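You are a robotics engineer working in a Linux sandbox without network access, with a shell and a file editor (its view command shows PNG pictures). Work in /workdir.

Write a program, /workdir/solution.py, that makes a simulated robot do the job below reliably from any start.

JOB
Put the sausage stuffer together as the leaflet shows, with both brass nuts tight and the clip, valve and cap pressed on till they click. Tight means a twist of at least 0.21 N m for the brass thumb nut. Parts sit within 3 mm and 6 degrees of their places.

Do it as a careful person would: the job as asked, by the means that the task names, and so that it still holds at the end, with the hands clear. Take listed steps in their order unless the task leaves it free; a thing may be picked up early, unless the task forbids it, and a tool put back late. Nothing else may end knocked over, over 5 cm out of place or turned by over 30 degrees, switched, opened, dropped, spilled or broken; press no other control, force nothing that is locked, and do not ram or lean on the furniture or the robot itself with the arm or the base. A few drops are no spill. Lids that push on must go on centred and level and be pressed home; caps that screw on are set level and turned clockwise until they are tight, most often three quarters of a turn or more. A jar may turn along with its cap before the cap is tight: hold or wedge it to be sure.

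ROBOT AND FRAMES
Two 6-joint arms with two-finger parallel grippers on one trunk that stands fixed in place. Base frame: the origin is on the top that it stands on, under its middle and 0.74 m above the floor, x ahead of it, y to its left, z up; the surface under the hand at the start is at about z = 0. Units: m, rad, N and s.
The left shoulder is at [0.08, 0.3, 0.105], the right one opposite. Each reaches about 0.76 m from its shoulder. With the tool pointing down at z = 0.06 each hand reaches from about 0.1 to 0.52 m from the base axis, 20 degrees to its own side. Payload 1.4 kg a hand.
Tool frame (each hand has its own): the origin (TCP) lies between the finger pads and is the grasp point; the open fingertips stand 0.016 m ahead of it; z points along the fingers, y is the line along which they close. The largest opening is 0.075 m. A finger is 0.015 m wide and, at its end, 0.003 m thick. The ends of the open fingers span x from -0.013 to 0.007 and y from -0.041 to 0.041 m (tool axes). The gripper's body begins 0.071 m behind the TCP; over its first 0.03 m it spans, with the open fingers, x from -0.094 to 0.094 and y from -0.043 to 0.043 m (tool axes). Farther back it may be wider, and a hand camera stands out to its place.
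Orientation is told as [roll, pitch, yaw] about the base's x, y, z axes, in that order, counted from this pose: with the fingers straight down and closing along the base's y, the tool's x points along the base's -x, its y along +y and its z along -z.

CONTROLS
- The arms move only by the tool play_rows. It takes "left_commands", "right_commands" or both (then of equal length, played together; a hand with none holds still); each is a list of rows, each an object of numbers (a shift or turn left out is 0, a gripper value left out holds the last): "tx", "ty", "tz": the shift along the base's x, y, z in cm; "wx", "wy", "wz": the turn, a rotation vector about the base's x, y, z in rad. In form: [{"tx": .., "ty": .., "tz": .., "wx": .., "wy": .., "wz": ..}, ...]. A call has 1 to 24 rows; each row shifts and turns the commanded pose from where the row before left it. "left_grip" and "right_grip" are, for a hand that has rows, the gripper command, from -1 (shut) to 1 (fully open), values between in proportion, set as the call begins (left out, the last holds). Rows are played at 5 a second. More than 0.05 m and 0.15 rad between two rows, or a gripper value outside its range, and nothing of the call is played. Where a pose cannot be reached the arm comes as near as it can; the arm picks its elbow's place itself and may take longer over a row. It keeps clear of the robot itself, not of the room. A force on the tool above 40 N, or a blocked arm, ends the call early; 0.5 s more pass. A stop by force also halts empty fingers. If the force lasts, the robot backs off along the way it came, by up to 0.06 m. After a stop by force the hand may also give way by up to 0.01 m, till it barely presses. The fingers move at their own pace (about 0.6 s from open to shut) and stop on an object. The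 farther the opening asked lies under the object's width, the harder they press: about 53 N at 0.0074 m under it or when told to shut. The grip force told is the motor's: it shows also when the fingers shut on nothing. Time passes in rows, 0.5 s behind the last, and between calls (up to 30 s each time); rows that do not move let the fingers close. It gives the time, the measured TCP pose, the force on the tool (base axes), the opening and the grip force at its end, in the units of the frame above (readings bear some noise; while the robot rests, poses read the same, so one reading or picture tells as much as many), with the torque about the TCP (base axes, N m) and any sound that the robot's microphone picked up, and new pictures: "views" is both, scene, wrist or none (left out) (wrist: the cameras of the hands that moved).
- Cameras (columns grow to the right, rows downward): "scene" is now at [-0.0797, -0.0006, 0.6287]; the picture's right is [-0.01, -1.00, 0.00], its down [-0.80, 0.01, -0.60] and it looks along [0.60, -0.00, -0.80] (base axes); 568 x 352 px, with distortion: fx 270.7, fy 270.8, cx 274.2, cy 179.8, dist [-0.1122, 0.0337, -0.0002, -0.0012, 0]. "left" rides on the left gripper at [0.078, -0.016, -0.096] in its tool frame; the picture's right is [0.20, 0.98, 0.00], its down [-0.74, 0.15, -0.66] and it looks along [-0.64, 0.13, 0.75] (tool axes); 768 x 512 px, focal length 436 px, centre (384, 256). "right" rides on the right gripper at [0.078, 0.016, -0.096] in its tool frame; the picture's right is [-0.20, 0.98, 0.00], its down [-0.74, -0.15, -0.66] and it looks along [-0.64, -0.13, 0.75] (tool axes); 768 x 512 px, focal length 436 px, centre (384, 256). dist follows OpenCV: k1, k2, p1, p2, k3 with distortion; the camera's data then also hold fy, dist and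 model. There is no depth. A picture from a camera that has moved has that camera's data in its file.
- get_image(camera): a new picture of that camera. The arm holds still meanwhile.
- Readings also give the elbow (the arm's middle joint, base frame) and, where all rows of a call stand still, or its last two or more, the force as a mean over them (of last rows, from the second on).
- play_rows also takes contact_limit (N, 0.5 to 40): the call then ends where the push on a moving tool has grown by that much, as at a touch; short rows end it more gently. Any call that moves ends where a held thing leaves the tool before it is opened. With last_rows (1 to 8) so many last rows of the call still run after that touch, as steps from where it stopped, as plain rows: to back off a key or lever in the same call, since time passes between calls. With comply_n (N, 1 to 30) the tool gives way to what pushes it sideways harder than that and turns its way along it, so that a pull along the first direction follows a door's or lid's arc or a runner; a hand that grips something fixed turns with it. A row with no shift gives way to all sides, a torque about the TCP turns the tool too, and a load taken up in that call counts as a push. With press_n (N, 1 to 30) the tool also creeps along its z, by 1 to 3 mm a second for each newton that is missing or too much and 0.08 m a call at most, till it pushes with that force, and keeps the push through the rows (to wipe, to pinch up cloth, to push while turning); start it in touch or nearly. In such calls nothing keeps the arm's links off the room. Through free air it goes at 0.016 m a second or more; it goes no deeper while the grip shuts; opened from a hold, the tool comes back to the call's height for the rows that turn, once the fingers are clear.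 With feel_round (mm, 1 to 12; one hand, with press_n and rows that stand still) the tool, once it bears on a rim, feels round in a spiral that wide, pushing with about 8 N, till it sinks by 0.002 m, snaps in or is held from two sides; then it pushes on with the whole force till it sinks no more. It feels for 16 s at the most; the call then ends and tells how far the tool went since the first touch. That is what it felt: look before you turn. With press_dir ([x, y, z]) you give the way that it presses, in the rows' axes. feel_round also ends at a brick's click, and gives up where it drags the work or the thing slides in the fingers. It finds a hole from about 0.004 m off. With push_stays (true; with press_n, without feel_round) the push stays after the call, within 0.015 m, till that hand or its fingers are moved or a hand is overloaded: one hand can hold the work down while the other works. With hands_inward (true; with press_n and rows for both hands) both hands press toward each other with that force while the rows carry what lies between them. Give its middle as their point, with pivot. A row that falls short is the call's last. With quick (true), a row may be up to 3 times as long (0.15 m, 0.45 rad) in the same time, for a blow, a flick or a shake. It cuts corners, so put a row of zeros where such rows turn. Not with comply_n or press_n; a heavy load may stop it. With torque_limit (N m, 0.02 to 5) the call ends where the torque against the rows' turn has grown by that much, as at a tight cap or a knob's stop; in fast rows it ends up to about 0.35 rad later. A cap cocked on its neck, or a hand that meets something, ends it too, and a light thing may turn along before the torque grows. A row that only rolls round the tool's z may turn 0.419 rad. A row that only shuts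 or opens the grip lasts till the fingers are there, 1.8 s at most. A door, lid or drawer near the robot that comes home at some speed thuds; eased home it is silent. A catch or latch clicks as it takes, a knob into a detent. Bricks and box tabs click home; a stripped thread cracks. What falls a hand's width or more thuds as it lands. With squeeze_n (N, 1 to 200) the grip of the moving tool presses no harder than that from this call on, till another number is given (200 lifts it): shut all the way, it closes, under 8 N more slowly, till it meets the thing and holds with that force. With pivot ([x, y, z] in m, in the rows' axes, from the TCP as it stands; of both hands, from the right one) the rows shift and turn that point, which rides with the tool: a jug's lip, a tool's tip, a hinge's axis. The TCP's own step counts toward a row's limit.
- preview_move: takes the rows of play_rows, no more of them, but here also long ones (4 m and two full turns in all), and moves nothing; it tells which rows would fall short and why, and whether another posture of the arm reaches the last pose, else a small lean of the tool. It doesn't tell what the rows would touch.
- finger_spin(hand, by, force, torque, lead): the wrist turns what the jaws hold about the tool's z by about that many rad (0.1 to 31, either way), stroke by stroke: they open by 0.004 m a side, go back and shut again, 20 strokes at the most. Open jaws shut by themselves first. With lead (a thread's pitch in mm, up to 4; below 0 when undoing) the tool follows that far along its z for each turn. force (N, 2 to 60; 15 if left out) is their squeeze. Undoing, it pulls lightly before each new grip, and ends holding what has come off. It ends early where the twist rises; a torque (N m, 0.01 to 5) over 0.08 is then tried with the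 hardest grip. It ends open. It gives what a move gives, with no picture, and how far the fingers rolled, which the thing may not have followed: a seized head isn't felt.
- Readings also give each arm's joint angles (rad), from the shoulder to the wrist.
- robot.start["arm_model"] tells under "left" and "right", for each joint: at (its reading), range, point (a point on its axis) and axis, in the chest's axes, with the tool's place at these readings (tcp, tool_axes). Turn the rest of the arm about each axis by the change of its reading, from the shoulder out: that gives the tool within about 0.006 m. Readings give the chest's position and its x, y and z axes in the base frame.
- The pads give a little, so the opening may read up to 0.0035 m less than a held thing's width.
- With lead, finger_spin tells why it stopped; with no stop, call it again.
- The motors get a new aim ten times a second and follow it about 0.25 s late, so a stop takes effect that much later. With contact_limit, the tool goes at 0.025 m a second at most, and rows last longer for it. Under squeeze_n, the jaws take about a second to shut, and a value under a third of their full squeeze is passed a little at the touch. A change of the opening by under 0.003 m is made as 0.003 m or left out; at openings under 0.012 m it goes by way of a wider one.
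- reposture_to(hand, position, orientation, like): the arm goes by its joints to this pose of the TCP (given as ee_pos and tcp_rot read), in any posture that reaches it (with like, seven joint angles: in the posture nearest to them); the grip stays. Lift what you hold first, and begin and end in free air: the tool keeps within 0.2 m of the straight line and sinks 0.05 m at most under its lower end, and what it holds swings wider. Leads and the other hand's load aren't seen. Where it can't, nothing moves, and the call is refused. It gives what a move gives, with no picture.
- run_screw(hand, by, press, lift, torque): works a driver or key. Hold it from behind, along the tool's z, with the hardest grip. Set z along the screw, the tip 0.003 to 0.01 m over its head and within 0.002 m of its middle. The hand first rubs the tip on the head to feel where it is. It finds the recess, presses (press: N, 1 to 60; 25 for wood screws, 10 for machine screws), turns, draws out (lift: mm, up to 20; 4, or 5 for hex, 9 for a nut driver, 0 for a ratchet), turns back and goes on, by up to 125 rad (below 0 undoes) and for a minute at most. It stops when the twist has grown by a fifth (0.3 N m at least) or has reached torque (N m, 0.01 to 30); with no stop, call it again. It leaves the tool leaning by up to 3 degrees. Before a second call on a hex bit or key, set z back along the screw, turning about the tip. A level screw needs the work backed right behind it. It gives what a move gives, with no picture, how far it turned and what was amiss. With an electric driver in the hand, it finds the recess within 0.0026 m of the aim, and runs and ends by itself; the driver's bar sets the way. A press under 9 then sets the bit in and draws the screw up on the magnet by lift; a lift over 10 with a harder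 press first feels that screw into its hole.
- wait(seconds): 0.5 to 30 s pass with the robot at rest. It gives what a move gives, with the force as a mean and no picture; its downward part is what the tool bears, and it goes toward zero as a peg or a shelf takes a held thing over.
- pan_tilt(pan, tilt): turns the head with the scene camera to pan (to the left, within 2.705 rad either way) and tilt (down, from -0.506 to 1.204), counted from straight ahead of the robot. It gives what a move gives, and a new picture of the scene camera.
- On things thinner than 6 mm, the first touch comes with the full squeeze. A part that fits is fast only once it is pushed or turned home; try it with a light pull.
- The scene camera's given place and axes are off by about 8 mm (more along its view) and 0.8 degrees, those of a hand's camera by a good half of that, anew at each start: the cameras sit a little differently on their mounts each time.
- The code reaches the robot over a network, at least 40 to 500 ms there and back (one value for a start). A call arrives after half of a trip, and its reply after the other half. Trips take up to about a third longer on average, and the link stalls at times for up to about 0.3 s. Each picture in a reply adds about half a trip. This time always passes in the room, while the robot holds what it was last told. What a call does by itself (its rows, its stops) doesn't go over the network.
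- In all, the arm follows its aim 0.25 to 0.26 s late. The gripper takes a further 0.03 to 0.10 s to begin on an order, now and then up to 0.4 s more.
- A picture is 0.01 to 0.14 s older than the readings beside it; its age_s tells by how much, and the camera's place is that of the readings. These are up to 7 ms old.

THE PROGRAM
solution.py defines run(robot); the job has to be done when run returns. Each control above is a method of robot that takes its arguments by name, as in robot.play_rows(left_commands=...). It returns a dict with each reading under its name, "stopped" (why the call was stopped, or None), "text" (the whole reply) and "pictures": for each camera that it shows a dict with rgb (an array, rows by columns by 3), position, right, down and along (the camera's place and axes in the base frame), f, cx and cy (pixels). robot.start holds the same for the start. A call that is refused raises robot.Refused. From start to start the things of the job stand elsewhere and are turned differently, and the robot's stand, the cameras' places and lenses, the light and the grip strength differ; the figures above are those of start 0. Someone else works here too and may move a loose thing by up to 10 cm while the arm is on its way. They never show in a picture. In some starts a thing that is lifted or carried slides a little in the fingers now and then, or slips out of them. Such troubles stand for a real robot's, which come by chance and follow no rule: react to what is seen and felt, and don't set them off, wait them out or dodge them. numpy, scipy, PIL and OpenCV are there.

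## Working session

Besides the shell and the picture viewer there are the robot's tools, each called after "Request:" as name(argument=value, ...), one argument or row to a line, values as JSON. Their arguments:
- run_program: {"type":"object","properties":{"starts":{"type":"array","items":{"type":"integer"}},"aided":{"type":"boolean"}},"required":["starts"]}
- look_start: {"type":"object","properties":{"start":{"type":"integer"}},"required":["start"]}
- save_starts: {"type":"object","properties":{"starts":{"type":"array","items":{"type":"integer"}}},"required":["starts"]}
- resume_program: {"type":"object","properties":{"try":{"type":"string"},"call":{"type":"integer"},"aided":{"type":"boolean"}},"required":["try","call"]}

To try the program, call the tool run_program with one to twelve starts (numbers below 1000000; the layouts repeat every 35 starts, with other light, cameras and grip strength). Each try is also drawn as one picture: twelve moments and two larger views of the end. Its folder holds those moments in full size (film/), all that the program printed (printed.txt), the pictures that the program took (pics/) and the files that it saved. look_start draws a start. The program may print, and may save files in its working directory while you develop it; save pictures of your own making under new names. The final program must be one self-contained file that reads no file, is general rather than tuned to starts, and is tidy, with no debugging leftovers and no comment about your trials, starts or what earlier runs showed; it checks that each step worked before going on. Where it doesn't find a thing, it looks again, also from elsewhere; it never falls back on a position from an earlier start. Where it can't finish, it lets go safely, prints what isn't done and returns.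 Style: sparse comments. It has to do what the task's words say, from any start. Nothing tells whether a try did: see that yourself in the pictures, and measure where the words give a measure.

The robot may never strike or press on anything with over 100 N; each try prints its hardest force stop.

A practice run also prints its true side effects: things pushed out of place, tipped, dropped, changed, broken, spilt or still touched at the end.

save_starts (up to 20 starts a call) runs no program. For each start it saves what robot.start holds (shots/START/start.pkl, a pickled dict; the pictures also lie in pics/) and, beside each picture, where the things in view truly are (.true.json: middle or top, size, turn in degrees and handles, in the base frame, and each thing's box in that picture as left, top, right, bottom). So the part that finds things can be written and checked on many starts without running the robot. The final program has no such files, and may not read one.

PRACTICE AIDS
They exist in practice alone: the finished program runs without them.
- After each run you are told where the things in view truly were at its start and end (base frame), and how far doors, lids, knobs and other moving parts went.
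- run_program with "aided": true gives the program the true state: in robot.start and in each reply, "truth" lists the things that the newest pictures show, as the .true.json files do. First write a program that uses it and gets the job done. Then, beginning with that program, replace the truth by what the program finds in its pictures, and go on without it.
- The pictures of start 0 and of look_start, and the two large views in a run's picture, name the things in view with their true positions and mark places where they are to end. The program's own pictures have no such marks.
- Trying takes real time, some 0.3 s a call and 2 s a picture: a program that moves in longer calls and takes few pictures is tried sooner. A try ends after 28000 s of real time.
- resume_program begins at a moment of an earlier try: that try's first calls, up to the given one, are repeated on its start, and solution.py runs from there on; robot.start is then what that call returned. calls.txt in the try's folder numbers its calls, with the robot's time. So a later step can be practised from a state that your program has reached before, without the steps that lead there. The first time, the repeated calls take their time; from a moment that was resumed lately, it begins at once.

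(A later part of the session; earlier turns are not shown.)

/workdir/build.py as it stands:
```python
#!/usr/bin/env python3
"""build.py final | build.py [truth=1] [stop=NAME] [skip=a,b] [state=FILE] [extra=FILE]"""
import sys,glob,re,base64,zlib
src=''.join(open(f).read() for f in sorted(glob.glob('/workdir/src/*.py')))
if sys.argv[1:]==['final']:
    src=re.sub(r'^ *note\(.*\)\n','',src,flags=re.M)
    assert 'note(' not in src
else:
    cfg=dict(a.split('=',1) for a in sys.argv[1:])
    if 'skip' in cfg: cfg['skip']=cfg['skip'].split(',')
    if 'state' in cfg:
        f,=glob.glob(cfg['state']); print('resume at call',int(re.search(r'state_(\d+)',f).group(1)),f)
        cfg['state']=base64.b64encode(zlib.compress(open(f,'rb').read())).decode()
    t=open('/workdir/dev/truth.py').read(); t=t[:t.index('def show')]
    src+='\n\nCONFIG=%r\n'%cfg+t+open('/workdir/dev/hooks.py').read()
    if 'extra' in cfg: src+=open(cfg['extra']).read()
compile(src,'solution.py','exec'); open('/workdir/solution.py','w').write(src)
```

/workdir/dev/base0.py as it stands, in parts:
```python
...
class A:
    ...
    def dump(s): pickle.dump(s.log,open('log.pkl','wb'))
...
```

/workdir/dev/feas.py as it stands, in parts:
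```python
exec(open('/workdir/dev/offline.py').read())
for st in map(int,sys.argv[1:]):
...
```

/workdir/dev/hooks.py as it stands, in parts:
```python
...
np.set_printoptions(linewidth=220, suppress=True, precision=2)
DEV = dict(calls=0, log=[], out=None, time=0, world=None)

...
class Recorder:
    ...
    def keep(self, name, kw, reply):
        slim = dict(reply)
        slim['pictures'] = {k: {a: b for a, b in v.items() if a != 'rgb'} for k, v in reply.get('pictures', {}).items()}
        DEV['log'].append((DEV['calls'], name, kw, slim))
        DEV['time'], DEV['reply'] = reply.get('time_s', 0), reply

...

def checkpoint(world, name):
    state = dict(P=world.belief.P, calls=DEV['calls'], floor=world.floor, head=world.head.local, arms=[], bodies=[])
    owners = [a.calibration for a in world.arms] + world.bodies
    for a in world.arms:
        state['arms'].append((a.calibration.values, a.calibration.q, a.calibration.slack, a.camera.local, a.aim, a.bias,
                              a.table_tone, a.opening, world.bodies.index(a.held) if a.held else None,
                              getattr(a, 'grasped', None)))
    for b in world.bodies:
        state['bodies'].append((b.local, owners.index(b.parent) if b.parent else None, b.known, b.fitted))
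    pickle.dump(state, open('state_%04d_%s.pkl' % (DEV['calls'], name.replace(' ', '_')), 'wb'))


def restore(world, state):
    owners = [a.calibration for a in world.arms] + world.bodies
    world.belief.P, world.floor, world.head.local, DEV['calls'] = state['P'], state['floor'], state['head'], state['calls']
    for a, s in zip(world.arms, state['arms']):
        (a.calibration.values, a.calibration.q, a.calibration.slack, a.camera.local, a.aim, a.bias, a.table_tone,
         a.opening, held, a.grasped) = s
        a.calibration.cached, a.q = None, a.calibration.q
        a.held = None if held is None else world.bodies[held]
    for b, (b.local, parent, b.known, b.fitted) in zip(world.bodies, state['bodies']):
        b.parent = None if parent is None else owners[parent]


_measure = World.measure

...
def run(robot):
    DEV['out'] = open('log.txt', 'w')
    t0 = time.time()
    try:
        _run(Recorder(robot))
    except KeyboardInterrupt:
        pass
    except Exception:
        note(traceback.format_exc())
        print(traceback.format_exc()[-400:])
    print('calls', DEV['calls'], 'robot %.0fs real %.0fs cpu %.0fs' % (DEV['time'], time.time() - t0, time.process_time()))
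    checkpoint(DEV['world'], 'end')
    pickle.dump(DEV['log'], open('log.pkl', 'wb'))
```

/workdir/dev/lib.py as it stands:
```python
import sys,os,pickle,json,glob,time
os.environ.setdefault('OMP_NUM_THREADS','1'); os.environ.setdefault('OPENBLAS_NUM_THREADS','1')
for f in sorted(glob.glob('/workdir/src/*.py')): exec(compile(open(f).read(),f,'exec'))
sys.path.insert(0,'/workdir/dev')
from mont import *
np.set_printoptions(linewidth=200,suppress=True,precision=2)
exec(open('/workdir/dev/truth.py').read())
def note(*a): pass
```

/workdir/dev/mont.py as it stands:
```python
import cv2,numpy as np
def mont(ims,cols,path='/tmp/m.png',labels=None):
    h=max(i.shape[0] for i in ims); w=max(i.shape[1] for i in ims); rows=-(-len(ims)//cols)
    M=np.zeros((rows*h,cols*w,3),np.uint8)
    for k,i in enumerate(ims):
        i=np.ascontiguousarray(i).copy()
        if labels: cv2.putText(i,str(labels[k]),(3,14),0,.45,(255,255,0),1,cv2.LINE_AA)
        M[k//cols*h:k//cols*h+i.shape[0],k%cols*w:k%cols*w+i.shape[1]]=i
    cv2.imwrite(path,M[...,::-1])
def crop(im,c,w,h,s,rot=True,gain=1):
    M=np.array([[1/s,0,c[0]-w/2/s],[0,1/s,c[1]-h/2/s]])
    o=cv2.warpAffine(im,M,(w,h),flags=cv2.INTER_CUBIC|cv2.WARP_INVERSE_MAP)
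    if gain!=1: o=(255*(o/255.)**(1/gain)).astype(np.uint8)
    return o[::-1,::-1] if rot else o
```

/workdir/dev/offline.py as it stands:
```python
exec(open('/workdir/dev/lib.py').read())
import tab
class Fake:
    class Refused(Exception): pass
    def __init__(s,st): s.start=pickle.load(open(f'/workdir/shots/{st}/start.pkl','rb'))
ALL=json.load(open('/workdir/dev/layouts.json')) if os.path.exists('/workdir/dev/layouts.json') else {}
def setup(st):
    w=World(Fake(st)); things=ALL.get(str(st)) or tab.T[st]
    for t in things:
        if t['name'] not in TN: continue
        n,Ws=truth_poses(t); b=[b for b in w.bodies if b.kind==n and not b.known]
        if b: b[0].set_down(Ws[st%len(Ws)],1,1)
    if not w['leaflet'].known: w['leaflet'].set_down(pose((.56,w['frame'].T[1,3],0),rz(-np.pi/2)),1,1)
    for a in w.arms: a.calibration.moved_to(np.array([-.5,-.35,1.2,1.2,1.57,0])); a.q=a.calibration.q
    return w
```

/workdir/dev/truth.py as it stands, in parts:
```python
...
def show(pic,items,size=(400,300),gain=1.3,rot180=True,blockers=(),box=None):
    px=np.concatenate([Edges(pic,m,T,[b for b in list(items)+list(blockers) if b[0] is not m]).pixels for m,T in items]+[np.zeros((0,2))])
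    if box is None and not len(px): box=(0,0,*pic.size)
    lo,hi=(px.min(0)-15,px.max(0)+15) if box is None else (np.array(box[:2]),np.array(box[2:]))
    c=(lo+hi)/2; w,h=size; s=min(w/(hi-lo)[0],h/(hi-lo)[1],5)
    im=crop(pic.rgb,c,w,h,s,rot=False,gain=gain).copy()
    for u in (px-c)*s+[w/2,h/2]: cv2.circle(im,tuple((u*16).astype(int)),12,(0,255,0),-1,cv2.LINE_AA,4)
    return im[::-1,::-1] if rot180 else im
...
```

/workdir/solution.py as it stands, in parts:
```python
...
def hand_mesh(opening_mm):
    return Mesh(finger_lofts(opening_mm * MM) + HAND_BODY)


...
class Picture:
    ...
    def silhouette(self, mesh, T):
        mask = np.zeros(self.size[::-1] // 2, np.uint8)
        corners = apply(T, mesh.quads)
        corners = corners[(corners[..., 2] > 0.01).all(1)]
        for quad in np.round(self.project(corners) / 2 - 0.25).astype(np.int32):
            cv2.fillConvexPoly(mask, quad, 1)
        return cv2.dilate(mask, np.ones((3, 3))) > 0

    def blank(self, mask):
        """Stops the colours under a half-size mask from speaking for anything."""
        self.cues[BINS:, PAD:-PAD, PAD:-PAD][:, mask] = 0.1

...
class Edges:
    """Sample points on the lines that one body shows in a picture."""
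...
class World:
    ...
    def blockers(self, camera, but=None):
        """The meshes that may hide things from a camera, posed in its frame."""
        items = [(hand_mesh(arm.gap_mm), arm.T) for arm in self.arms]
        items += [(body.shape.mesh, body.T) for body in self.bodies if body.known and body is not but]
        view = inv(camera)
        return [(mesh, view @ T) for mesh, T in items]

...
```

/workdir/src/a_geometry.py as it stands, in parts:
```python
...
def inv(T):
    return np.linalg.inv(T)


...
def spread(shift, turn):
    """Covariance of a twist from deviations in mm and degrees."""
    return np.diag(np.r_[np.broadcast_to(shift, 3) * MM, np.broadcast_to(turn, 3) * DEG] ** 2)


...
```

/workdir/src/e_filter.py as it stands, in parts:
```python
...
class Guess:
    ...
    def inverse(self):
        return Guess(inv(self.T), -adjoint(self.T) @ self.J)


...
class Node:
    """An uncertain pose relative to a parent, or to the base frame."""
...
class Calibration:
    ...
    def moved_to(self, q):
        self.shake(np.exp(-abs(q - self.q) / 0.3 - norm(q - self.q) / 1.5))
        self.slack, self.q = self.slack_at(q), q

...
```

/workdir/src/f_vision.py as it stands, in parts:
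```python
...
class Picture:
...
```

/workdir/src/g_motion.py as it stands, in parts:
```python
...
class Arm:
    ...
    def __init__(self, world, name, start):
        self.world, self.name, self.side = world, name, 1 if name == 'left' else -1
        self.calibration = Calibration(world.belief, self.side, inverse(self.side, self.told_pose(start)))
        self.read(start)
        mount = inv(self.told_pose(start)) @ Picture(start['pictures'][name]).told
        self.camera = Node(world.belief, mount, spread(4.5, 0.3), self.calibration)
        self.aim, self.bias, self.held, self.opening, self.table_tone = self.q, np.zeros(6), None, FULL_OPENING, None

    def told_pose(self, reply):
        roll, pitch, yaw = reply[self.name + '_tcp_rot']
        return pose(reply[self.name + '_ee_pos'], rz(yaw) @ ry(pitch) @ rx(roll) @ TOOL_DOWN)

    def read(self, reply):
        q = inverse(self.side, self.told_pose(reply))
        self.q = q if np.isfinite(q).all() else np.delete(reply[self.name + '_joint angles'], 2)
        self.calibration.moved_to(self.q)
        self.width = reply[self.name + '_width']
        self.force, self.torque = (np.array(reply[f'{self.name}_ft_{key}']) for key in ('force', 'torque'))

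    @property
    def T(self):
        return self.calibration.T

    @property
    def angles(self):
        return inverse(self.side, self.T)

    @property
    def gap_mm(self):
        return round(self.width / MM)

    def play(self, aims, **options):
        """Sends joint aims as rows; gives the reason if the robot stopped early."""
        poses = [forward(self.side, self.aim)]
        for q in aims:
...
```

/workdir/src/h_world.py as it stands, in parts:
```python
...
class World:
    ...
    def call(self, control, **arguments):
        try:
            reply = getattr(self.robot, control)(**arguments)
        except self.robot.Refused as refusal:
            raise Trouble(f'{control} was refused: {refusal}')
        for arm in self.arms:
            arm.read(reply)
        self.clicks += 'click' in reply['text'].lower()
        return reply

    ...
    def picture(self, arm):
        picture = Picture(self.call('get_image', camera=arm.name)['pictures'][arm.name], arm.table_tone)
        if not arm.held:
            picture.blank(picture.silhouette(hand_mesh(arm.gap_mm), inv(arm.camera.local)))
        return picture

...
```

```bash
cd /workdir; cat runs/012_start11/log.txt | head; python3 - <<'E'
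import pickle
L=pickle.load(open('/workdir/runs/012_start11/log.pkl','rb'))
c,n,kw,r=L[-1]; print(r.keys()); print(r['text']); print(r['pictures']); print(type(r['truth']), str(r['truth'])[:300])
c,n,kw,r=L[-2]; print(r['text'])
E
ls runs/012_start11/pics
```

```text
#4 0s Traceback (most recent call last):
  File "solution.py", line 1948, in run
    _run(Recorder(robot))
    ~~~~^^^^^^^^^^^^^^^^^
  File "solution.py", line 1785, in run
    survey(world)
    ~~~~~~^^^^^^^
  File "solution.py", line 1932, in survey
    _survey(world)
    ~~~~~~~^^^^^^^
dict_keys(['stopped', 'text', 'taken', 'truth', 'pictures'])
taken
{'left': {'position': array([0.1931, 0.0429, 0.3505]), 'right': array([-0.7215,  0.1783, -0.6691]), 'down': array([0.0104, 0.969 , 0.247 ]), 'along': array([ 0.6923,  0.1712, -0.701 ]), 'f': 436.4, 'cx': 384.0, 'cy': 256.0, 'age_s': 0.023}}
<class 'list'> [{'name': 'stuffer frame', 'centre': [0.386, 0.054, 0.086], 'size': [0.18, 0.21, 0.171], 'yaw': -90.0, 'tilt': 0, 'foot_top_z': [0.0, 0.171]}, {'name': 'drip pan', 'centre': [0.154, 0.134, 0.007], 'size': [0.072, 0.05, 0.014], 'yaw': -105.0, 'tilt': 0, 'foot_top_z': [0.0, 0.014]}, {'name': 'filled b
time_s: 15.3
left_ee_pos: [0.2788, 0.0618, 0.2618]
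left_tcp_rot: [-0.794, 0.124, 0.913]
left_ft_force: [2.7, -1.3, 2.7]
left_ft_torque: [0.06, 0.07, -0.03]
left_width: 0.075
left_grasp_force: 0.1
left_joint angles: [0.642, -0.438, 0.0, 1.929, 0.855, 1.473, 1.648]
left_elbow: [-0.014, 0.355, 0.3441]
right_ee_pos: [0.2908, -0.4278, 0.4183]
right_tcp_rot: [-0.004, -1.121, -0.497]
right_ft_force: [0.0, 0.5, 1.9]
right_ft_torque: [0.06, 0.06, -0.02]
right_width: 0.075
right_grasp_force: 0.1
right_joint angles: [-0.506, -0.358, 0.0, 1.182, 1.197, 1.567, -0.003]
right_elbow: [-0.0031, -0.265, 0.3518]
left joints allow a turn about the tool's z of: [3.84, -0.349]
chest position: [-0.0001, -0.0, 0.1052]
chest axes: [[1.0, 0.0, 0.0], [0.0, 1.0, 0.0], [0.0, 0.0, 1.0]]
head pan, tilt: [0.07, 0.965]
000_left.json
000_left.png
000_right.json
000_right.png
000_scene.json
000_scene.png
006_left.json
006_left.png
```

```bash
cd /workdir; cat runs/012_start11/calls.txt; python3 - <<'E'
p='src/g_motion.py'; s=open(p).read()
s=s.replace("""        mount = inv(self.told_pose(start)) @ Picture(start['pictures'][name]).told
        self.camera = Node(world.belief, mount, spread(4.5, 0.3), self.calibration)
""","""        self.told_mount = inv(self.told_pose(start)) @ Picture(start['pictures'][name]).told
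        self.camera = Node(world.belief, self.told_mount, spread(4.5, 0.3), self.calibration)
""")
s=s.replace("""    def read(self, reply):
        q = inverse(self.side, self.told_pose(reply))
        self.q = q if np.isfinite(q).all() else np.delete(reply[self.name + '_joint angles'], 2)
        self.calibration.moved_to(self.q)
""","""    def moved_to(self, told):
        q = inverse(self.side, told)
        if np.isfinite(q).all():
            self.calibration.moved_to(q)

    def read(self, reply):
        self.moved_to(self.told_pose(reply))
""")
s=s.replace("""    @property
    def T(self):
        return self.calibration.T
""","""    @property
    def q(self):
        return self.calibration.q

    @property
    def T(self):
        return self.calibration.T
""")
open(p,'w').write(s)
p='src/h_world.py'; s=open(p).read()
s=s.replace("""        for arm in self.arms:
            arm.read(reply)
""","""        if 'time_s' in reply:
            for arm in self.arms:
                arm.read(reply)
""")
s=s.replace("""arm.table_tone)
        if not arm.held:""","""arm.table_tone)
        arm.moved_to(picture.told @ inv(arm.told_mount))
        if not arm.held:""")
open(p,'w').write(s)
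p='dev/hooks.py'; s=open(p).read()
s=s.replace("a.calibration.cached, a.q = None, a.calibration.q","a.calibration.cached = None").replace("reply.get('time_s', 0)","reply.get('time_s', DEV['time'])")
open(p,'w').write(s)
p='dev/offline.py'; s=open(p).read()
s=s.replace("; a.q=a.calibration.q","")
open(p,'w').write(s)
E
./build.py truth=1 "stop=first nut"
```

```text
1 5.6 s play_rows
2 9.7 s play_rows
3 15.3 s play_rows
4 15.7 s get_image
```

Request:
run_program(
  starts=[11],
  aided=true,
)

```text
start 11: the program ran to its end; ended at 539 s after 277 calls; force stops 0; side effects: none; picture: runs/013_start11/film.png
truly, at the start (base frame, m): stuffer frame middle [0.386, 0.054, 0.086], turned -90.0 degrees; drip pan middle [0.154, 0.134, 0.007], turned -105.0 degrees; filled barrel middle [0.414, 0.252, 0.048], turned -111.0 degrees; stuffing horn middle [0.21, 0.221, 0.012], turned -76.0 degrees; piston middle [0.397, 0.451, 0.018], turned -147.0 degrees; gear yoke middle [0.21, -0.231, 0.023], turned -92.0 degrees; toothed rod middle [0.451, -0.09, 0.075], turned -94.0 degrees; crank middle [0.311, -0.121, 0.01], turned 92.0 degrees; horn clip middle [0.279, 0.392, 0.009], turned -28.0 degrees; air valve middle [0.291, -0.237, 0.007], turned -41.0 degrees; brass thumb nut middle [0.388, -0.392, 0.009], turned 90.0 degrees; brass thumb nut middle [0.553, -0.289, 0.009], turned 22.0 degrees; rod cap middle [0.235, -0.112, 0.011], turned 73.0 degrees; parts board middle [0.445, -0.195, 0.017], turned -94.0 degrees; drying arm middle [0.398, -0.497, 0.019], turned -90.0 degrees; drying arm middle [0.438, -0.497, 0.019], turned -90.0 degrees
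truly, at the end (base frame, m): stuffer frame middle [0.386, 0.054, 0.086], turned -90.0 degrees; drip pan middle [0.316, 0.051, 0.024], turned -89.0 degrees; filled barrel middle [0.423, 0.054, 0.063], turned -89.0 degrees; stuffing horn middle [0.342, 0.053, 0.039], turned -89.0 degrees; piston middle [0.43, 0.055, 0.106], turned -91.0 degrees; gear yoke middle [0.21, -0.231, 0.023], turned -92.0 degrees; toothed rod middle [0.451, -0.09, 0.075], turned -94.0 degrees; crank middle [0.311, -0.121, 0.01], turned 92.0 degrees; horn clip middle [0.382, 0.054, 0.056], turned -90.0 degrees; air valve middle [0.298, -0.358, 0.007], turned 120.0 degrees; brass thumb nut middle [0.388, -0.392, 0.009], turned 90.0 degrees; brass thumb nut middle [0.553, -0.289, 0.009], turned 22.0 degrees; rod cap middle [0.235, -0.112, 0.011], turned 73.0 degrees; drying arm middle [0.278, -0.497, 0.019], turned -90.0 degrees; drying arm middle [0.318, -0.497, 0.019], turned -90.0 degrees; drying arm middle [0.358, -0.497, 0.019], turned -90.0 degrees
~^^^^^^^^^^^^^
  File "solution.py", line 1933, in do_step
    _do_step(world, step)
    ~~~~~~~~^^^^^^^^^^^^^
  File "solution.py", line 1784, in do_step
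    pick(world, move.body, move.hold)
    ~~~~^^^^^^^^^^^^^^^^^^^^^^^^^^^^^
  File "solution.py", line 1627, in pick
    raise Trouble(f'the fingers did not get round the {body.kind}')
<run_path>.Trouble: the fingers did not get round the valve

calls 277 robot 539s real 653s cpu 78s
```

```bash
cd /workdir; cut -c1-200 runs/013_start11/log.txt | grep -v MISSED | head -220
```

```text
#4 15s       saw frame sup 0.73 col 0.76 len 3323 sur 14.3 [1.3 1.0 -0.4 | -0.5 0.3 -1.5]
#4 15s       saw barrel sup 0.76 col 0.54 len 202 sur 3.4 [-0.1 1.3 0.0 | -0.1 -0.0 0.1]
#4 15s       saw horn sup 0.81 col 0.87 len 344 sur 2.4 [-0.6 1.5 -0.2 | -0.1 -0.1 -0.4]
#4 15s       saw rod sup 0.60 col 0.55 len 266 sur 0.6 [-0.3 -0.6 -0.0 | 0.0 -0.1 0.0]
#4 15s       saw crank sup 0.81 col 0.69 len 100 sur 0.3 [-0.1 0.0 -0.0 | -0.0 -0.0 -0.7]
#6 22s       saw leaflet sup 0.67 col 0.67 len 519 sur 3.0 [-2.1 0.3 0.1 | -0.1 0.3 -2.3]
#17 54s       saw valve sup 0.65 col 0.78 len 91 sur 0.1 [0.1 -0.0 -0.2 | -0.0 -0.4 -0.0]
#17 54s       saw board sup 0.71 col 0.77 len 686 sur 4.5 [0.1 -1.3 -0.1 | -0.3 -0.1 0.2]
#30 96s found frame True [386.27  53.39  86.9 ]
#30 96s found leaflet True [603.51 107.08 132.68]
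#30 96s found board True [ 444.31 -195.31   16.6 ]
#30 96s found barrel True [415.41 252.5   47.53]
#30 96s found yoke True [ 209.71 -231.71   22.87]
#30 96s found piston True [398.77 452.83  17.76]
#30 96s found crank True [ 310.78 -121.73   10.38]
#30 96s found pan True [152.96 132.54   7.34]
#30 96s found horn True [210.56 222.18  11.64]
#30 96s found clip True [280.76 393.52   8.88]
#30 96s found rod True [451.2  -90.53  74.78]
#30 96s found cap True [ 234.81 -111.73   10.98]
#30 96s found nut True [ 387.   -392.76    8.99]
#30 96s found nut True [ 552.11 -289.75    8.56]
#30 96s found valve True [ 290.9  -237.85    7.01]
#30 96s ===== drip pan
#30 96s move pan right False
#34 108s       saw pan sup 0.65 col 0.78 len 651 sur 15.1 [-0.5 1.4 -0.2 | -0.1 0.4 0.4]
#34 108s pick pan [-0.0 -1.4 0.3 | -0.2 -0.3 -0.4]
#36 111s       saw pan sup 0.52 col 0.75 len 859 sur 6.2 [-0.4 -1.3 0.1 | 0.0 -0.2 -0.2]
#36 111s pick pan [-1.2 -0.6 0.4 | -0.2 -0.2 -0.1]
#39 116s at grasp [-0.18 -0.5  -0.08]
#40 117s width 49.00 50
#42 120s       saw pan sup 0.58 col 0.69 len 851 sur 7.5 [-1.0 0.6 -0.7 | 0.1 -0.8 0.6]
#44 124s       saw pan sup 0.70 col 0.57 len 847 sur 10.6 [-2.2 -0.0 -1.9 | 0.2 3.3 -0.4]
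#49 131s       saw frame sup 0.66 col 0.78 len 3625 sur 12.4 [0.0 -0.0 0.0 | -0.0 -0.0 0.0]
#49 131s       saw pan sup 0.67 col 0.60 len 845 sur 1.8 [-0.2 0.0 -0.2 | 0.2 0.1 -0.2]
#49 131s look drip pan [-1.9 0.1 8.5 | 0.2 0.2 -0.3]
#53 135s       saw frame sup 0.56 col 0.79 len 3515 sur 21.2 [0.0 -0.0 -0.0 | -0.0 -0.0 -0.0]
#53 135s       saw pan sup 0.66 col 0.59 len 838 sur 0.7 [-0.1 0.0 -0.1 | 0.1 0.0 -0.1]
#53 135s look drip pan [-0.2 0.2 5.2 | 0.3 0.1 0.1]
#53 135s above [-0.2 0.2 5.2 | 0.3 0.1 0.1]
#54 138s probe None [1.0 -0.6 0.8 | 0.0 -0.0 0.1] 2.40
#55 139s slid None [-2.0 1.6 0.6 | 0.1 0.3 0.0]
#56 139s       saw frame sup 0.66 col 0.79 len 3712 sur 7.3 [-0.0 -0.0 -0.0 | -0.0 0.0 0.0]
#56 139s       saw pan sup 0.66 col 0.54 len 838 sur 0.3 [-0.0 0.0 -0.0 | 0.1 0.0 -0.1]
#56 139s look drip pan [-2.3 1.6 0.4 | 0.3 0.3 -0.1]
#57 142s pressed 5 [-1.3 1.0 -3.4 | 0.2 0.1 -0.2] 0 [-2.1 -2.9  4.2]
#58 142s       saw frame sup 0.61 col 0.70 len 3643 sur 12.2 [0.0 -0.0 -0.0 | -0.0 -0.0 -0.0]
#58 142s       saw pan sup 0.61 col 0.54 len 639 sur 1.7 [-0.0 -0.0 -0.0 | 0.1 -0.3 -0.1]
#58 142s look drip pan [-1.5 1.1 -2.8 | 0.3 -0.1 -0.2]
#62 148s       saw frame sup 0.66 col 0.71 len 4085 sur 8.3 [0.0 -0.0 0.0 | -0.0 -0.0 -0.0]
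#62 148s       saw pan sup 0.68 col 0.75 len 648 sur 19.2 [1.9 -0.5 0.7 | -0.1 -1.7 0.4]
#62 148s look drip pan [0.2 0.6 -2.2 | 0.2 -1.8 0.2]
#62 148s ===== barrel
#62 148s move barrel left False
#67 166s       saw barrel sup 0.75 col 0.48 len 1581 sur 6.7 [0.1 -0.5 -0.2 | -0.1 0.0 -0.2]
#67 166s pick barrel [0.4 -0.3 0.0 | 0.1 0.1 0.1]
#71 171s       saw barrel sup 0.73 col 0.37 len 1867 sur 2.0 [-0.0 0.1 -0.1 | -0.1 -0.0 0.0]
#71 171s pick barrel [0.3 -0.2 0.1 | 0.2 0.1 0.0]
#75 178s at grasp [-1.33 -0.23  0.3 ]
#76 179s width 3.80 2.20
#78 181s       saw barrel sup 0.69 col 0.35 len 2174 sur 1.9 [-1.2 -1.4 0.7 | 0.1 0.5 2.8]
#81 192s       saw barrel sup 0.73 col 0.26 len 2169 sur 0.1 [0.1 0.0 0.0 | 0.0 -0.1 -0.0]
#83 195s       saw frame sup 0.78 col 0.31 len 1438 sur 5.9 [0.0 -0.0 0.0 | -0.0 -0.0 0.0]
#83 195s       saw barrel sup 0.73 col 0.26 len 2169 sur 0.0 [0.0 -0.0 -0.0 | -0.0 -0.0 -0.0]
#83 195s look barrel [1.7 -0.0 19.9 | 0.0 -0.1 0.0]
#90 203s       saw frame sup 0.76 col 0.33 len 1595 sur 3.6 [-0.0 0.0 0.0 | -0.0 -0.0 0.0]
#90 203s       saw barrel sup 0.74 col 0.24 len 2168 sur 0.2 [0.0 -0.0 -0.0 | -0.0 -0.0 0.1]
#90 203s look barrel [-1.2 -0.3 11.9 | -0.0 -0.0 0.4]
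#91 205s above [0.2 -0.2 11.8 | -0.0 -0.2 0.2]
#92 207s probe None [0.0 0.5 8.6 | 0.1 -0.3 0.3] 3.44
#93 208s slid None [0.6 0.3 1.6 | 0.1 -0.3 0.1]
#94 208s       saw frame sup 0.76 col 0.37 len 1684 sur 3.0 [0.0 -0.0 0.0 | -0.0 -0.0 -0.0]
#94 208s       saw barrel sup 0.73 col 0.24 len 2140 sur 0.1 [0.0 0.0 0.0 | 0.0 -0.0 -0.0]
#94 208s look barrel [0.2 -0.2 1.3 | 0.0 -0.2 0.2]
#95 212s pressed 8 [0.6 0.7 -2.6 | 0.3 -0.2 0.0] 0 [-1.   2.6  4.7]
#96 212s       saw frame sup 0.76 col 0.37 len 1739 sur 20.9 [-0.0 -0.0 -0.0 | -0.0 0.0 -0.0]
#96 212s       saw barrel sup 0.72 col 0.21 len 2127 sur 6.8 [-0.2 -0.2 0.1 | -0.2 0.2 0.1]
#96 212s look barrel [0.8 1.0 -0.8 | 0.3 -0.2 0.1]
#100 218s       saw frame sup 0.74 col 0.40 len 2096 sur 3.9 [0.0 -0.0 0.0 | 0.0 -0.0 0.0]
#100 218s       saw barrel sup 0.77 col 0.36 len 1790 sur 1.0 [-0.4 -0.5 -0.2 | -0.2 0.1 0.2]
#100 218s look barrel [0.5 0.5 -1.0 | 0.1 -0.1 0.3]
#100 218s ===== horn
#100 218s move horn left False
#103 228s       saw horn sup 0.84 col 0.80 len 820 sur 2.4 [0.4 -0.3 0.0 | 0.1 0.1 0.2]
#103 228s pick horn [0.3 -0.6 -0.2 | -0.2 -0.1 -0.2]
#108 234s       saw horn sup 0.82 col 0.60 len 1125 sur 1.1 [0.2 0.3 0.0 | 0.1 0.0 0.0]
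#108 234s pick horn [0.1 -0.9 -0.1 | -0.2 -0.1 -0.2]
#114 242s at grasp [0.64 0.49 0.1 ]
#115 243s width 20.00 21
#117 245s       saw horn sup 0.76 col 0.52 len 964 sur 2.3 [-0.3 -0.0 -0.4 | -0.2 -2.7 -0.3]
#120 253s       saw horn sup 0.76 col 0.54 len 958 sur 0.0 [-0.0 -0.0 -0.1 | -0.2 0.0 0.0]
#122 256s       saw horn sup 0.75 col 0.56 len 964 sur 0.0 [0.0 0.0 -0.0 | -0.0 -0.0 0.0]
#122 256s look horn [1.3 0.3 43.3 | -0.1 -0.1 0.0]
#129 264s       saw horn sup 0.75 col 0.53 len 963 sur 0.0 [-0.0 0.0 -0.0 | -0.0 -0.1 0.0]
#129 264s look horn [-0.1 -0.6 36.3 | -0.4 0.1 -0.4]
#134 271s above [-0.7 -0.4 36.3 | -0.5 0.2 -0.3]
#135 273s    reply: stopped in row 3 (left hand): the force on the tool changed by as much as was asked; the commanded pose now lies on the row's line, as far along as the tool got
#135 273s probe stopped in row 3 (left hand): the force on the tool changed by as much as was asked; the commanded pose now lies on the row's line, as far along as the tool got [0.5 0.8 35.4 | -0.1 -0
#138 275s       saw horn sup 0.74 col 0.55 len 963 sur 0.1 [-0.0 0.1 -0.0 | -0.0 -0.1 0.0]
#138 275s look horn [-0.6 -1.6 41.4 | -0.2 0.0 0.3]
#145 284s       saw horn sup 0.74 col 0.55 len 962 sur 0.1 [-0.0 0.0 0.0 | -0.0 -0.0 0.0]
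#145 284s look horn [0.6 0.2 38.4 | -0.0 -0.3 0.3]
#147 287s above [-0.0 0.2 38.2 | 0.0 -0.2 0.4]
#148 289s probe None [-0.6 -0.0 30.7 | 0.1 -0.2 0.3] 4.69
#149 291s    reply: stopped in row 8 (left hand): the force on the tool changed by as much as was asked; the commanded pose now lies on the row's line, as far along as the tool got
#149 291s slid stopped in row 8 (left hand): the force on the tool changed by as much as was asked; the commanded pose now lies on the row's line, as far along as the tool got [-1.5 0.7 13.1 | 0.3 0.2
#150 291s       saw horn sup 0.74 col 0.56 len 944 sur 10.2 [0.0 -0.0 -0.0 | 0.7 -0.2 -0.0]
#150 291s look horn [-0.4 0.3 13.0 | 0.9 -0.0 0.2]
#151 295s pressed 5 [-0.7 0.2 11.6 | 0.9 0.1 0.2] 0 [-5.6  6.2  4.2]
#152 295s       saw horn sup 0.76 col 0.52 len 931 sur 3.6 [0.0 0.0 0.1 | 0.3 -0.2 -0.0]
#152 295s look horn [-0.4 0.2 12.4 | 1.2 -0.2 0.1]
#156 301s       saw horn sup 0.56 col 0.83 len 782 sur 6.1 [0.4 -2.0 -5.6 | 2.0 -0.3 -0.9]
#156 301s look horn [-0.0 -1.5 6.7 | 3.2 -0.5 -0.7]
#156 301s ===== clip
#156 301s move clip left False
#159 309s       saw clip sup 0.86 col 0.65 len 448 sur 1.4 [-0.1 0.2 0.0 | 0.1 0.0 -0.2]
#159 309s pick clip [-0.2 0.2 0.1 | 0.1 -0.1 0.2]
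#164 315s       saw clip sup 0.81 col 0.70 len 542 sur 2.5 [0.2 0.1 0.0 | 0.2 0.1 -0.1]
#164 315s pick clip [-0.2 -0.0 0.1 | 0.1 -0.3 0.3]
#171 324s at grasp [ 0.54 -0.13 -0.22]
#172 326s width 51.20 52
#174 328s       saw clip sup 0.83 col 0.62 len 529 sur 1.4 [-0.2 0.3 0.2 | 2.2 0.3 0.5]
#177 341s       saw clip sup 0.86 col 0.72 len 529 sur 0.1 [-0.0 -0.1 0.0 | -0.5 0.1 0.1]
#179 344s       saw clip sup 0.88 col 0.73 len 529 sur 0.1 [-0.0 -0.0 0.0 | -0.1 0.0 0.1]
#179 344s look clip [-0.1 0.1 15.1 | -0.5 0.1 0.3]
#183 348s       saw clip sup 0.85 col 0.77 len 529 sur 0.3 [0.0 0.0 -0.0 | -0.2 -0.0 -0.0]
#183 348s look clip [0.1 -0.1 8.7 | -0.0 0.2 0.1]
#183 348s above [0.1 -0.1 8.7 | -0.0 0.2 0.1]
#184 351s probe None [-0.1 -0.0 3.9 | 0.2 -0.1 0.1] 5.04
#185 352s slid None [0.1 0.3 2.9 | 0.3 -0.2 0.1]
#186 352s       saw clip sup 0.86 col 0.76 len 481 sur 0.0 [0.0 0.0 -0.0 | -0.0 -0.0 -0.0]
#186 352s look clip [0.0 0.1 3.5 | 0.2 -0.2 0.1]
#187 356s    reply: heard: snap
#187 356s pressed 28 [-2.2 0.2 -4.1 | 0.6 -0.0 -0.0] 0 [-8.4 -0.2 28.2]
#188 356s       saw clip sup 0.85 col 0.73 len 436 sur 0.2 [-0.0 0.0 0.0 | -0.1 0.0 -0.0]
#188 356s look clip [-1.8 0.2 -3.9 | 0.5 -0.1 0.0]
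#192 363s       saw clip sup 0.89 col 0.73 len 481 sur 4.5 [1.6 -0.1 6.0 | 1.0 -0.1 -0.5]
#192 363s look clip [-0.2 0.1 2.1 | 1.5 -0.2 -0.5]
#192 363s ===== piston
#192 363s move piston left False
#196 376s       saw piston sup 0.90 col 0.83 len 1613 sur 3.1 [0.1 -0.5 -0.0 | -0.0 -0.1 0.1]
#196 376s pick piston [0.4 0.1 -0.4 | 0.0 0.0 -0.1]
#200 381s       saw piston sup 0.83 col 0.74 len 2048 sur 3.8 [-0.1 -0.9 0.0 | -0.0 -0.1 0.1]
#200 381s pick piston [1.2 0.5 -1.0 | -0.0 0.1 -0.2]
#204 387s at grasp [-0.   -0.76 -0.09]
#205 389s width 20.20 22
#207 391s       saw piston sup 0.79 col 0.77 len 2163 sur 0.5 [0.3 -0.4 -0.2 | 0.1 -0.5 -0.3]
#210 407s       saw piston sup 0.77 col 0.80 len 2164 sur 0.1 [0.0 -0.1 -0.0 | 0.1 -0.0 -0.2]
#215 414s       saw barrel sup 0.69 col 0.39 len 954 sur 11.4 [-0.1 -0.0 0.0 | -0.0 -0.0 0.0]
#215 414s       saw piston sup 0.76 col 0.84 len 2164 sur 0.0 [0.0 -0.0 -0.0 | -0.0 0.0 -0.0]
#215 414s look piston [-0.6 -0.7 29.8 | -0.1 0.5 -0.2]
#222 421s       saw barrel sup 0.55 col 0.30 len 932 sur 15.5 [-0.1 0.0 -0.0 | -0.0 -0.0 0.0]
#222 421s       saw piston sup 0.76 col 0.82 len 2165 sur 0.0 [0.0 -0.0 -0.0 | 0.0 -0.0 -0.0]
#222 421s look piston [0.5 0.2 26.7 | -0.1 -0.2 -0.2]
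#227 428s above [-0.3 -0.1 25.6 | -0.2 -0.2 -0.2]
#228 430s    reply: stopped in row 4 (left hand): the force on the tool changed by as much as was asked; the commanded pose now lies on the row's line, as far along as the tool got
#228 430s probe stopped in row 4 (left hand): the force on the tool changed by as much as was asked; the commanded pose now lies on the row's line, as far along as the tool got [0.5 -0.5 19.0 | -0.3 -
#229 432s slid None [-0.5 -0.6 2.1 | -0.2 0.0 -0.1]
#230 432s       saw barrel sup 0.83 col 0.20 len 1314 sur 15.5 [-0.1 0.1 0.0 | 0.0 0.0 0.0]
#230 432s       saw piston sup 0.84 col 0.67 len 631 sur 0.9 [-0.0 0.0 -0.0 | 0.1 0.1 -0.2]
#230 432s look piston [-0.3 -1.0 2.4 | -0.1 0.0 -0.2]
#231 435s pressed 15 [-2.2 1.7 0.6 | 1.5 0.3 0.1] 0 [-6.  -0.1 13.1]
#232 435s       saw barrel sup 0.86 col 0.20 len 1305 sur 1.4 [-2.2 2.1 -1.8 | -0.0 0.3 -0.6]
#232 435s       saw piston sup 0.78 col 0.64 len 620 sur 14.8 [-0.1 -0.1 -0.1 | -0.6 -0.0 -0.2]
#232 435s look piston [-0.0 -0.0 2.3 | 1.0 -0.0 0.5]
#236 441s       saw barrel sup 0.82 col 0.28 len 1096 sur 0.6 [1.2 -0.5 1.6 | 0.3 -0.2 -1.8]
#236 441s       saw piston sup 0.87 col 0.81 len 611 sur 1.5 [-0.1 -0.7 0.1 | -0.9 -0.0 0.0]
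#236 441s look piston [-0.1 -0.6 2.4 | 0.2 -0.0 0.8]
#236 441s ===== valve
#236 441s move valve right True
#241 473s       saw valve sup 0.62 col 0.84 len 164 sur 0.8 [0.1 -0.1 0.3 | 0.0 0.5 0.0]
#241 473s pick valve [0.4 -0.1 0.1 | 0.0 -0.0 -0.5]
#245 478s       saw valve sup 0.70 col 0.84 len 192 sur 1.1 [-0.1 -0.1 -0.1 | -0.0 0.2 -0.0]
#245 478s pick valve [0.2 -0.1 0.2 | 0.0 0.0 -0.7]
#250 485s at grasp [-0.17 -0.47 -0.26]
#251 486s width 12.50 14
#253 488s       saw valve sup 0.85 col 0.74 len 99 sur 1.1 [0.2 -0.2 -0.3 | -0.8 -0.0 -0.0]
#255 493s       saw valve sup 0.89 col 0.66 len 99 sur 0.5 [0.1 -0.4 -0.3 | -0.1 -0.0 -0.0]
#259 500s put down [-0.54  0.36 -0.28]
#263 505s       saw valve sup 0.70 col 0.90 len 182 sur 2.1 [-1.8 -0.1 1.1 | -0.0 -0.1 -0.0]
#263 505s move valve right False
#267 525s       saw valve sup 0.74 col 0.93 len 170 sur 0.7 [-0.1 -0.0 0.0 | 0.0 -0.2 -0.0]
#267 525s pick valve [0.0 -0.1 0.0 | -0.1 0.0 0.1]
#272 531s       saw valve sup 0.76 col 0.95 len 203 sur 0.6 [-0.1 -0.0 0.1 | 0.0 -0.1 -0.0]
#272 531s pick valve [-0.1 -0.2 0.0 | -0.2 0.1 0.2]
#276 537s    reply: stopped in row 3 (right hand): the force on the tool changed by as much as was asked; the commanded pose now lies on the row's line, as far along as the tool got
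#277 539s    reply: stopped in row 1 (right hand): the force on the tool changed by as much as was asked; the commanded pose now lies on the row's line, as far along as the tool got
#277 539s at grasp [-0.03  2.42  3.3 ]
#277 539s Traceback (most recent call last):
  File "solution.py", line 1957, in run
    _run(Recorder(robot))
    ~~~~^^^^^^^^^^^^^^^^^
  File "solution.py", line 1796, in run
    do_step(world, step)
    ~~~~~~~^^^^^^^^^^^^^
  File "solution.py", line 1933, in do_step
    _do_step(world, step)
    ~~~~~~~~^^^^^^^^^^^^^
  File "solution.py", line 1784, in do_step
    pick(world, move.body, move.hold)
    ~~~~^^^^^^^^^^^^^^^^^^^^^^^^^^^^^
  File "solution.py", line 1627, in pick
    raise Trouble(f'the fingers did not get round the {body.kind}')
<run_path>.Trouble: the fingers did not get round the valve
```

View /workdir/runs/013_start11/film.png

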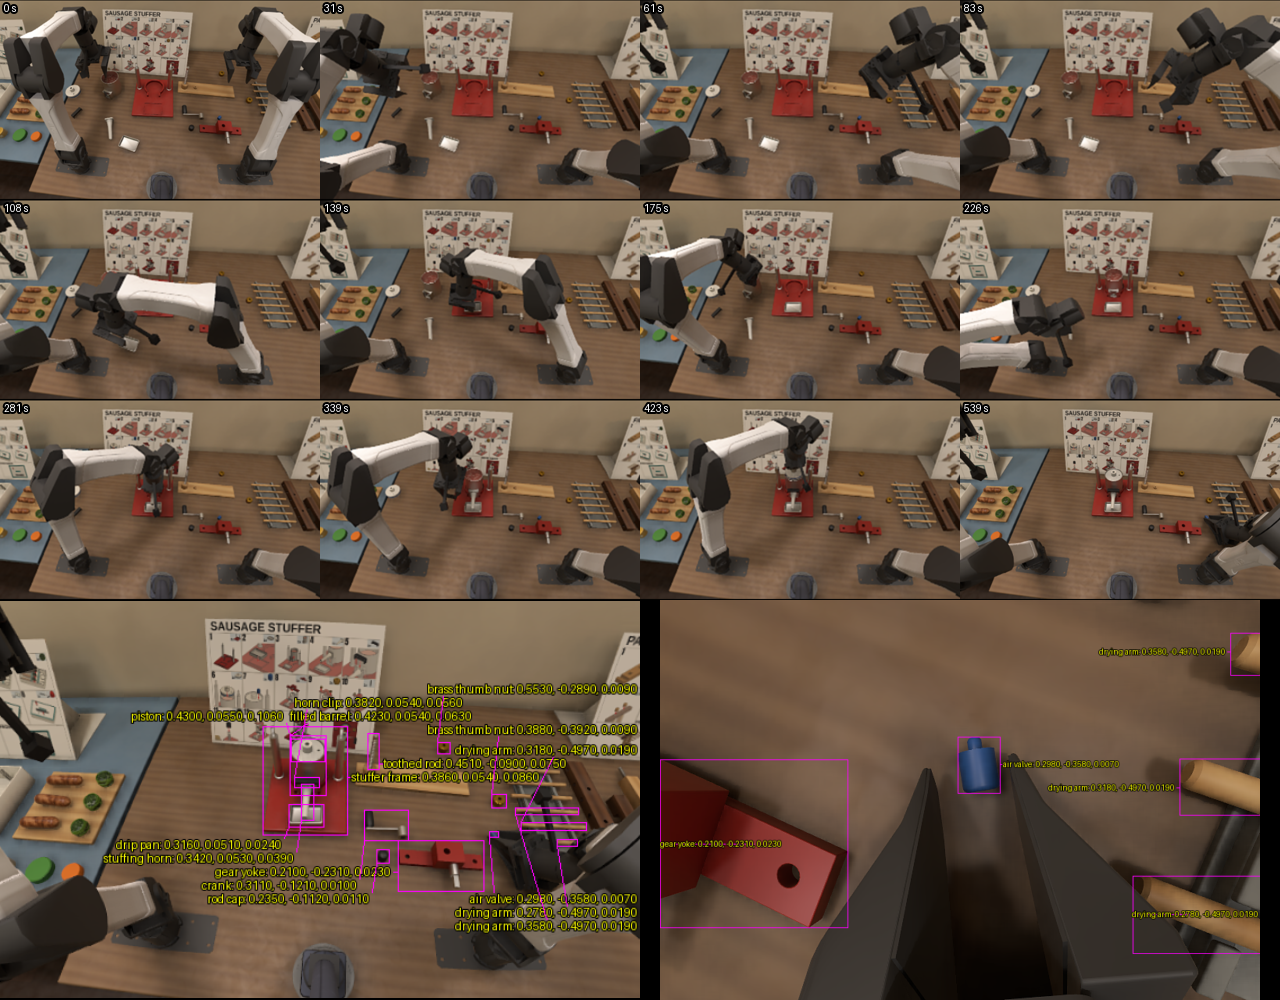

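```bash
cd /workdir; python3 - <<'E'
p='dev/hooks.py'; s=open(p).read()
s=s.replace("""def checkpoint(world, name):
    state =""","""def snapshot(world):
    state =""")
s=s.replace("""    pickle.dump(state, open('state_%04d_%s.pkl' % (DEV['calls'], name.replace(' ', '_')), 'wb'))
""","""    return pickle.loads(pickle.dumps(state))


def checkpoint(world, name):
    pickle.dump(snapshot(world), open('state_%04d_%s.pkl' % (DEV['calls'], name.replace(' ', '_')), 'wb'))


_look = World.look


def _logged_look(self, arm, *focus):
    before = snapshot(self)
    found = _look(self, arm, *focus)
    before['P'] = before['P'].astype(np.float32)
    DEV['looks'].append((DEV['calls'], arm.name, [self.bodies.index(b) for b in focus], before,
                         dict(snapshot(self), P=None), [a.width for a in self.arms]))
    return found


World.look = _logged_look
""")
s=s.replace("log=[], out","log=[], looks=[], out").replace("    pickle.dump(DEV['log'], open('log.pkl', 'wb'))","    pickle.dump(DEV['log'], open('log.pkl', 'wb'))\n    pickle.dump(DEV['looks'], open('looks.pkl', 'wb'))")
open(p,'w').write(s)
E
cat > dev/runs.py <<'E'
exec(open('/workdir/dev/lib.py').read())
_h=open('/workdir/dev/hooks.py').read(); DEV={}
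exec(_h[_h.index('def restore'):_h.index('_measure = World')])
def rundir(n): return glob.glob('/workdir/runs/%s*'%n)[0]
class Run:
    class Refused(Exception): pass
    def __init__(s,n):
        s.d=rundir(n); s.log=pickle.load(open(s.d+'/log.pkl','rb')); s.k=0
        files=sorted(glob.glob(s.d+'/pics/*.png'),key=lambda f:int(os.path.basename(f).split('_')[0])); s.files={}
        by={}
        for f in files: by.setdefault(os.path.basename(f)[:-4].split('_')[1],[]).append((f,json.load(open(f[:-4]+'.json'))))
        for c,name,kw,r in s.log:
            for cam,p in r['pictures'].items():
                while by.get(cam):
                    f,j=by[cam].pop(0)
                    if abs(np.array(j['position'])-p['position']).max()<1e-6 and abs(np.array(j['along'])-p['along']).max()<1e-6: s.files[c,cam]=f; break
        s.byc={c:(name,kw,r) for c,name,kw,r in s.log}
        s.start=s.reply(0)
        if not s.start['pictures']: s.start['pictures']=pickle.load(open('/workdir/shots/0/start.pkl','rb'))['pictures']
        if os.path.exists(s.d+'/looks.pkl'): s.looks={l[0]:l for l in pickle.load(open(s.d+'/looks.pkl','rb'))}
    def reply(s,c):
        r=dict(s.byc[c][2]); r['pictures']={cam:dict(p,rgb=cv2.imread(s.files[c,cam])[...,::-1]) for cam,p in r['pictures'].items()}; return r
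    def __getattr__(s,name):
        if name not in ('play_rows','get_image','pan_tilt','wait'): raise AttributeError(name)
        def call(**kw):
            s.k+=1; assert s.log[s.k][1]==name,(s.k,name); return s.reply(s.log[s.k][0])
        return call
    def world(s,c,after=True):
        """world, arm and picture of the look at call c"""
        _,name,focus,st0,st1,widths=s.looks[c]; w=World(s)
        restore(w,pickle.loads(pickle.dumps(dict(st1 if after else st0,P=st0['P'].astype(float)))))
        for a,x in zip(w.arms,widths): a.width=x
        arm=w.arms[name=='right']; pic=Picture(s.reply(c)['pictures'][name],arm.table_tone)
        if not arm.held: pic.blank(pic.silhouette(hand_mesh(arm.gap_mm),inv(arm.camera.local)))
        w.focus=[w.bodies[i] for i in focus]
        return w,arm,pic
    def overlay(s,c,kinds=None,size=(700,470),full=False,plain=False,gain=1.3):
        w,arm,pic=s.world(c); V=inv(arm.camera.T)
        bs=[b for b in w.bodies if b.known and (b.kind in kinds if kinds else full or b in w.focus)]
        items=[(b.shape.mesh,V@b.T) for b in bs]; bl=w.blockers(arm.camera.T)
        box=(0,0,*pic.size) if full else None
        if not full:
            px=Edges(pic,*items[0],[]).pixels if not kinds else np.concatenate([Edges(pic,m,T,[]).pixels for b,(m,T) in zip(bs,items) if b.kind==kinds[0]])
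            if not kinds: px=Edges(pic,w.focus[0].shape.mesh,V@w.focus[0].T,[]).pixels
            box=(*(px.min(0)-25),*(px.max(0)+25)) if len(px) else None
        return show(pic,[] if plain else items,size,gain,False,bl,box)
E
cat > /tmp/rp.py <<'E'
exec(open('/workdir/dev/runs.py').read())
R=Run('013'); os.makedirs('/tmp/rp',exist_ok=True); os.system('./build.py truth=1 "stop=first nut"'); os.chdir('/tmp/rp')
import runpy; g=runpy.run_path('/workdir/solution.py'); g['run'](R); os.system('cp looks.pkl '+R.d)
E
python3 /tmp/rp.py; diff <(cut -c1-60 /tmp/rp/log.txt) <(cut -c1-60 runs/013_start11/log.txt) | head -5; grep MISSED runs/013_start11/log.txt | awk '{print $1,$4,$6,$8,$10,$12}' | tr '\n' ';' | cut -c1-3000
```

```text
kdir/solution.py", line 1952, in do_step
    _do_step(world, step)
    ~~~~~~~~^^^^^^^^^^^^^
  File "/workdir/solution.py", line 1784, in do_step
    pick(world, move.body, move.hold)
    ~~~~^^^^^^^^^^^^^^^^^^^^^^^^^^^^^
  File "/workdir/solution.py", line 1627, in pick
    raise Trouble(f'the fingers did not get round the {body.kind}')
<run_path>.Trouble: the fingers did not get round the valve

calls 277 robot 539s real 80s cpu 80s
248c248
<   File "/workdir/solution.py", line 1976, in run
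---
>   File "solution.py", line 1957, in run
251c251
#12 leaflet 0.64 0.64 576 32.4;#19 leaflet 0.59 0.72 887 28.5;#19 barrel 0.65 0.07 518 0.8;#24 leaflet 0.34 0.68 253 2.8;#34 barrel 0.64 0.15 348 9.4;#36 barrel 0.78 0.10 214 3.9;#42 barrel 0.59 0.08 393 2.2;#44 barrel 0.62 0.07 365 1.3;#49 barrel 0.67 0.00 243 0.4;#53 barrel 0.50 0.00 195 0.1;#56 barrel 0.55 0.00 200 0.9;#58 barrel 0.56 0.00 173 0.6;#62 barrel 0.65 0.07 451 1.8;#67 pan 0.34 0.71 367 3.8;#103 pan 0.28 0.22 130 0.2;#120 barrel 0.74 0.18 1280 22.5;#120 pan 0.64 0.85 258 35.8;#122 barrel 0.74 0.17 1239 18.5;#122 barrel 0.76 0.16 1250 0.1;#122 pan 0.73 0.90 321 50.6;#129 barrel 0.70 0.15 1297 32.5;#129 barrel 0.77 0.16 1203 0.2;#129 pan 0.35 0.86 312 12.1;#138 barrel 0.73 0.15 1205 21.7;#138 barrel 0.75 0.15 1199 0.1;#138 pan 0.64 0.89 306 52.5;#145 barrel 0.73 0.15 1241 25.6;#145 barrel 0.77 0.15 1238 0.2;#145 pan 0.36 0.89 312 21.3;#150 barrel 0.44 0.04 647 6.3;#150 barrel 0.63 0.04 614 1.8;#150 pan 0.36 0.85 475 1.6;#152 barrel 0.47 0.05 631 5.6;#152 barrel 0.67 0.05 611 1.4;#152 pan 0.37 0.80 481 1.0;#156 barrel 0.70 0.10 1442 15.8;#156 barrel 0.74 0.10 1424 0.2;#156 horn 0.28 0.83 919 6.3;#177 barrel 0.73 0.15 1972 8.6;#179 barrel 0.68 0.10 1846 12.4;#179 barrel 0.69 0.11 1888 0.1;#183 barrel 0.71 0.08 1843 9.3;#183 barrel 0.71 0.07 1843 0.1;#183 pan 0.37 0.81 182 1.2;#186 barrel 0.71 0.06 1369 15.6;#186 barrel 0.76 0.05 1379 0.2;#186 pan 0.19 0.87 272 7.6;#188 frame 0.16 0.71 2420 0.9;#188 board 0.27 0.64 550 0.1;#188 barrel 0.11 0.11 1003 0.2;#188 barrel 0.77 0.04 1102 7.8;#188 pan 0.26 0.62 335 17.2;#192 barrel 0.74 0.09 1775 23.2;#192 barrel 0.75 0.09 1769 0.2;#192 pan 0.25 0.79 219 3.3;#192 clip 0.81 0.74 475 79.9;#232 barrel 0.34 0.25 1344 3.9;#236 barrel 0.79 0.29 1102 31.9;
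```

```bash
cd /workdir; cat > /tmp/o.py <<'E'
exec(open('/workdir/dev/runs.py').read())
R=Run(sys.argv[1]); ims=[]; lab=[]
for a in sys.argv[2:]:
    c,*k=a.split(':'); k=k[0].split(',') if k else None; plain=c.endswith('p'); full=c.endswith('f'); c=int(c.rstrip('pf'))
    ims.append(R.overlay(c,k,(640,430),full=full,plain=plain)); lab.append(a)
mont(ims,min(3,len(ims)) if len(ims)!=4 else 2,labels=lab)
E
cp /tmp/o.py dev/o.py; python3 dev/o.py 013 36 44 53:pan,frame 62:pan,frame 62p:pan 100:barrel,frame
```

```text
(no output)
```

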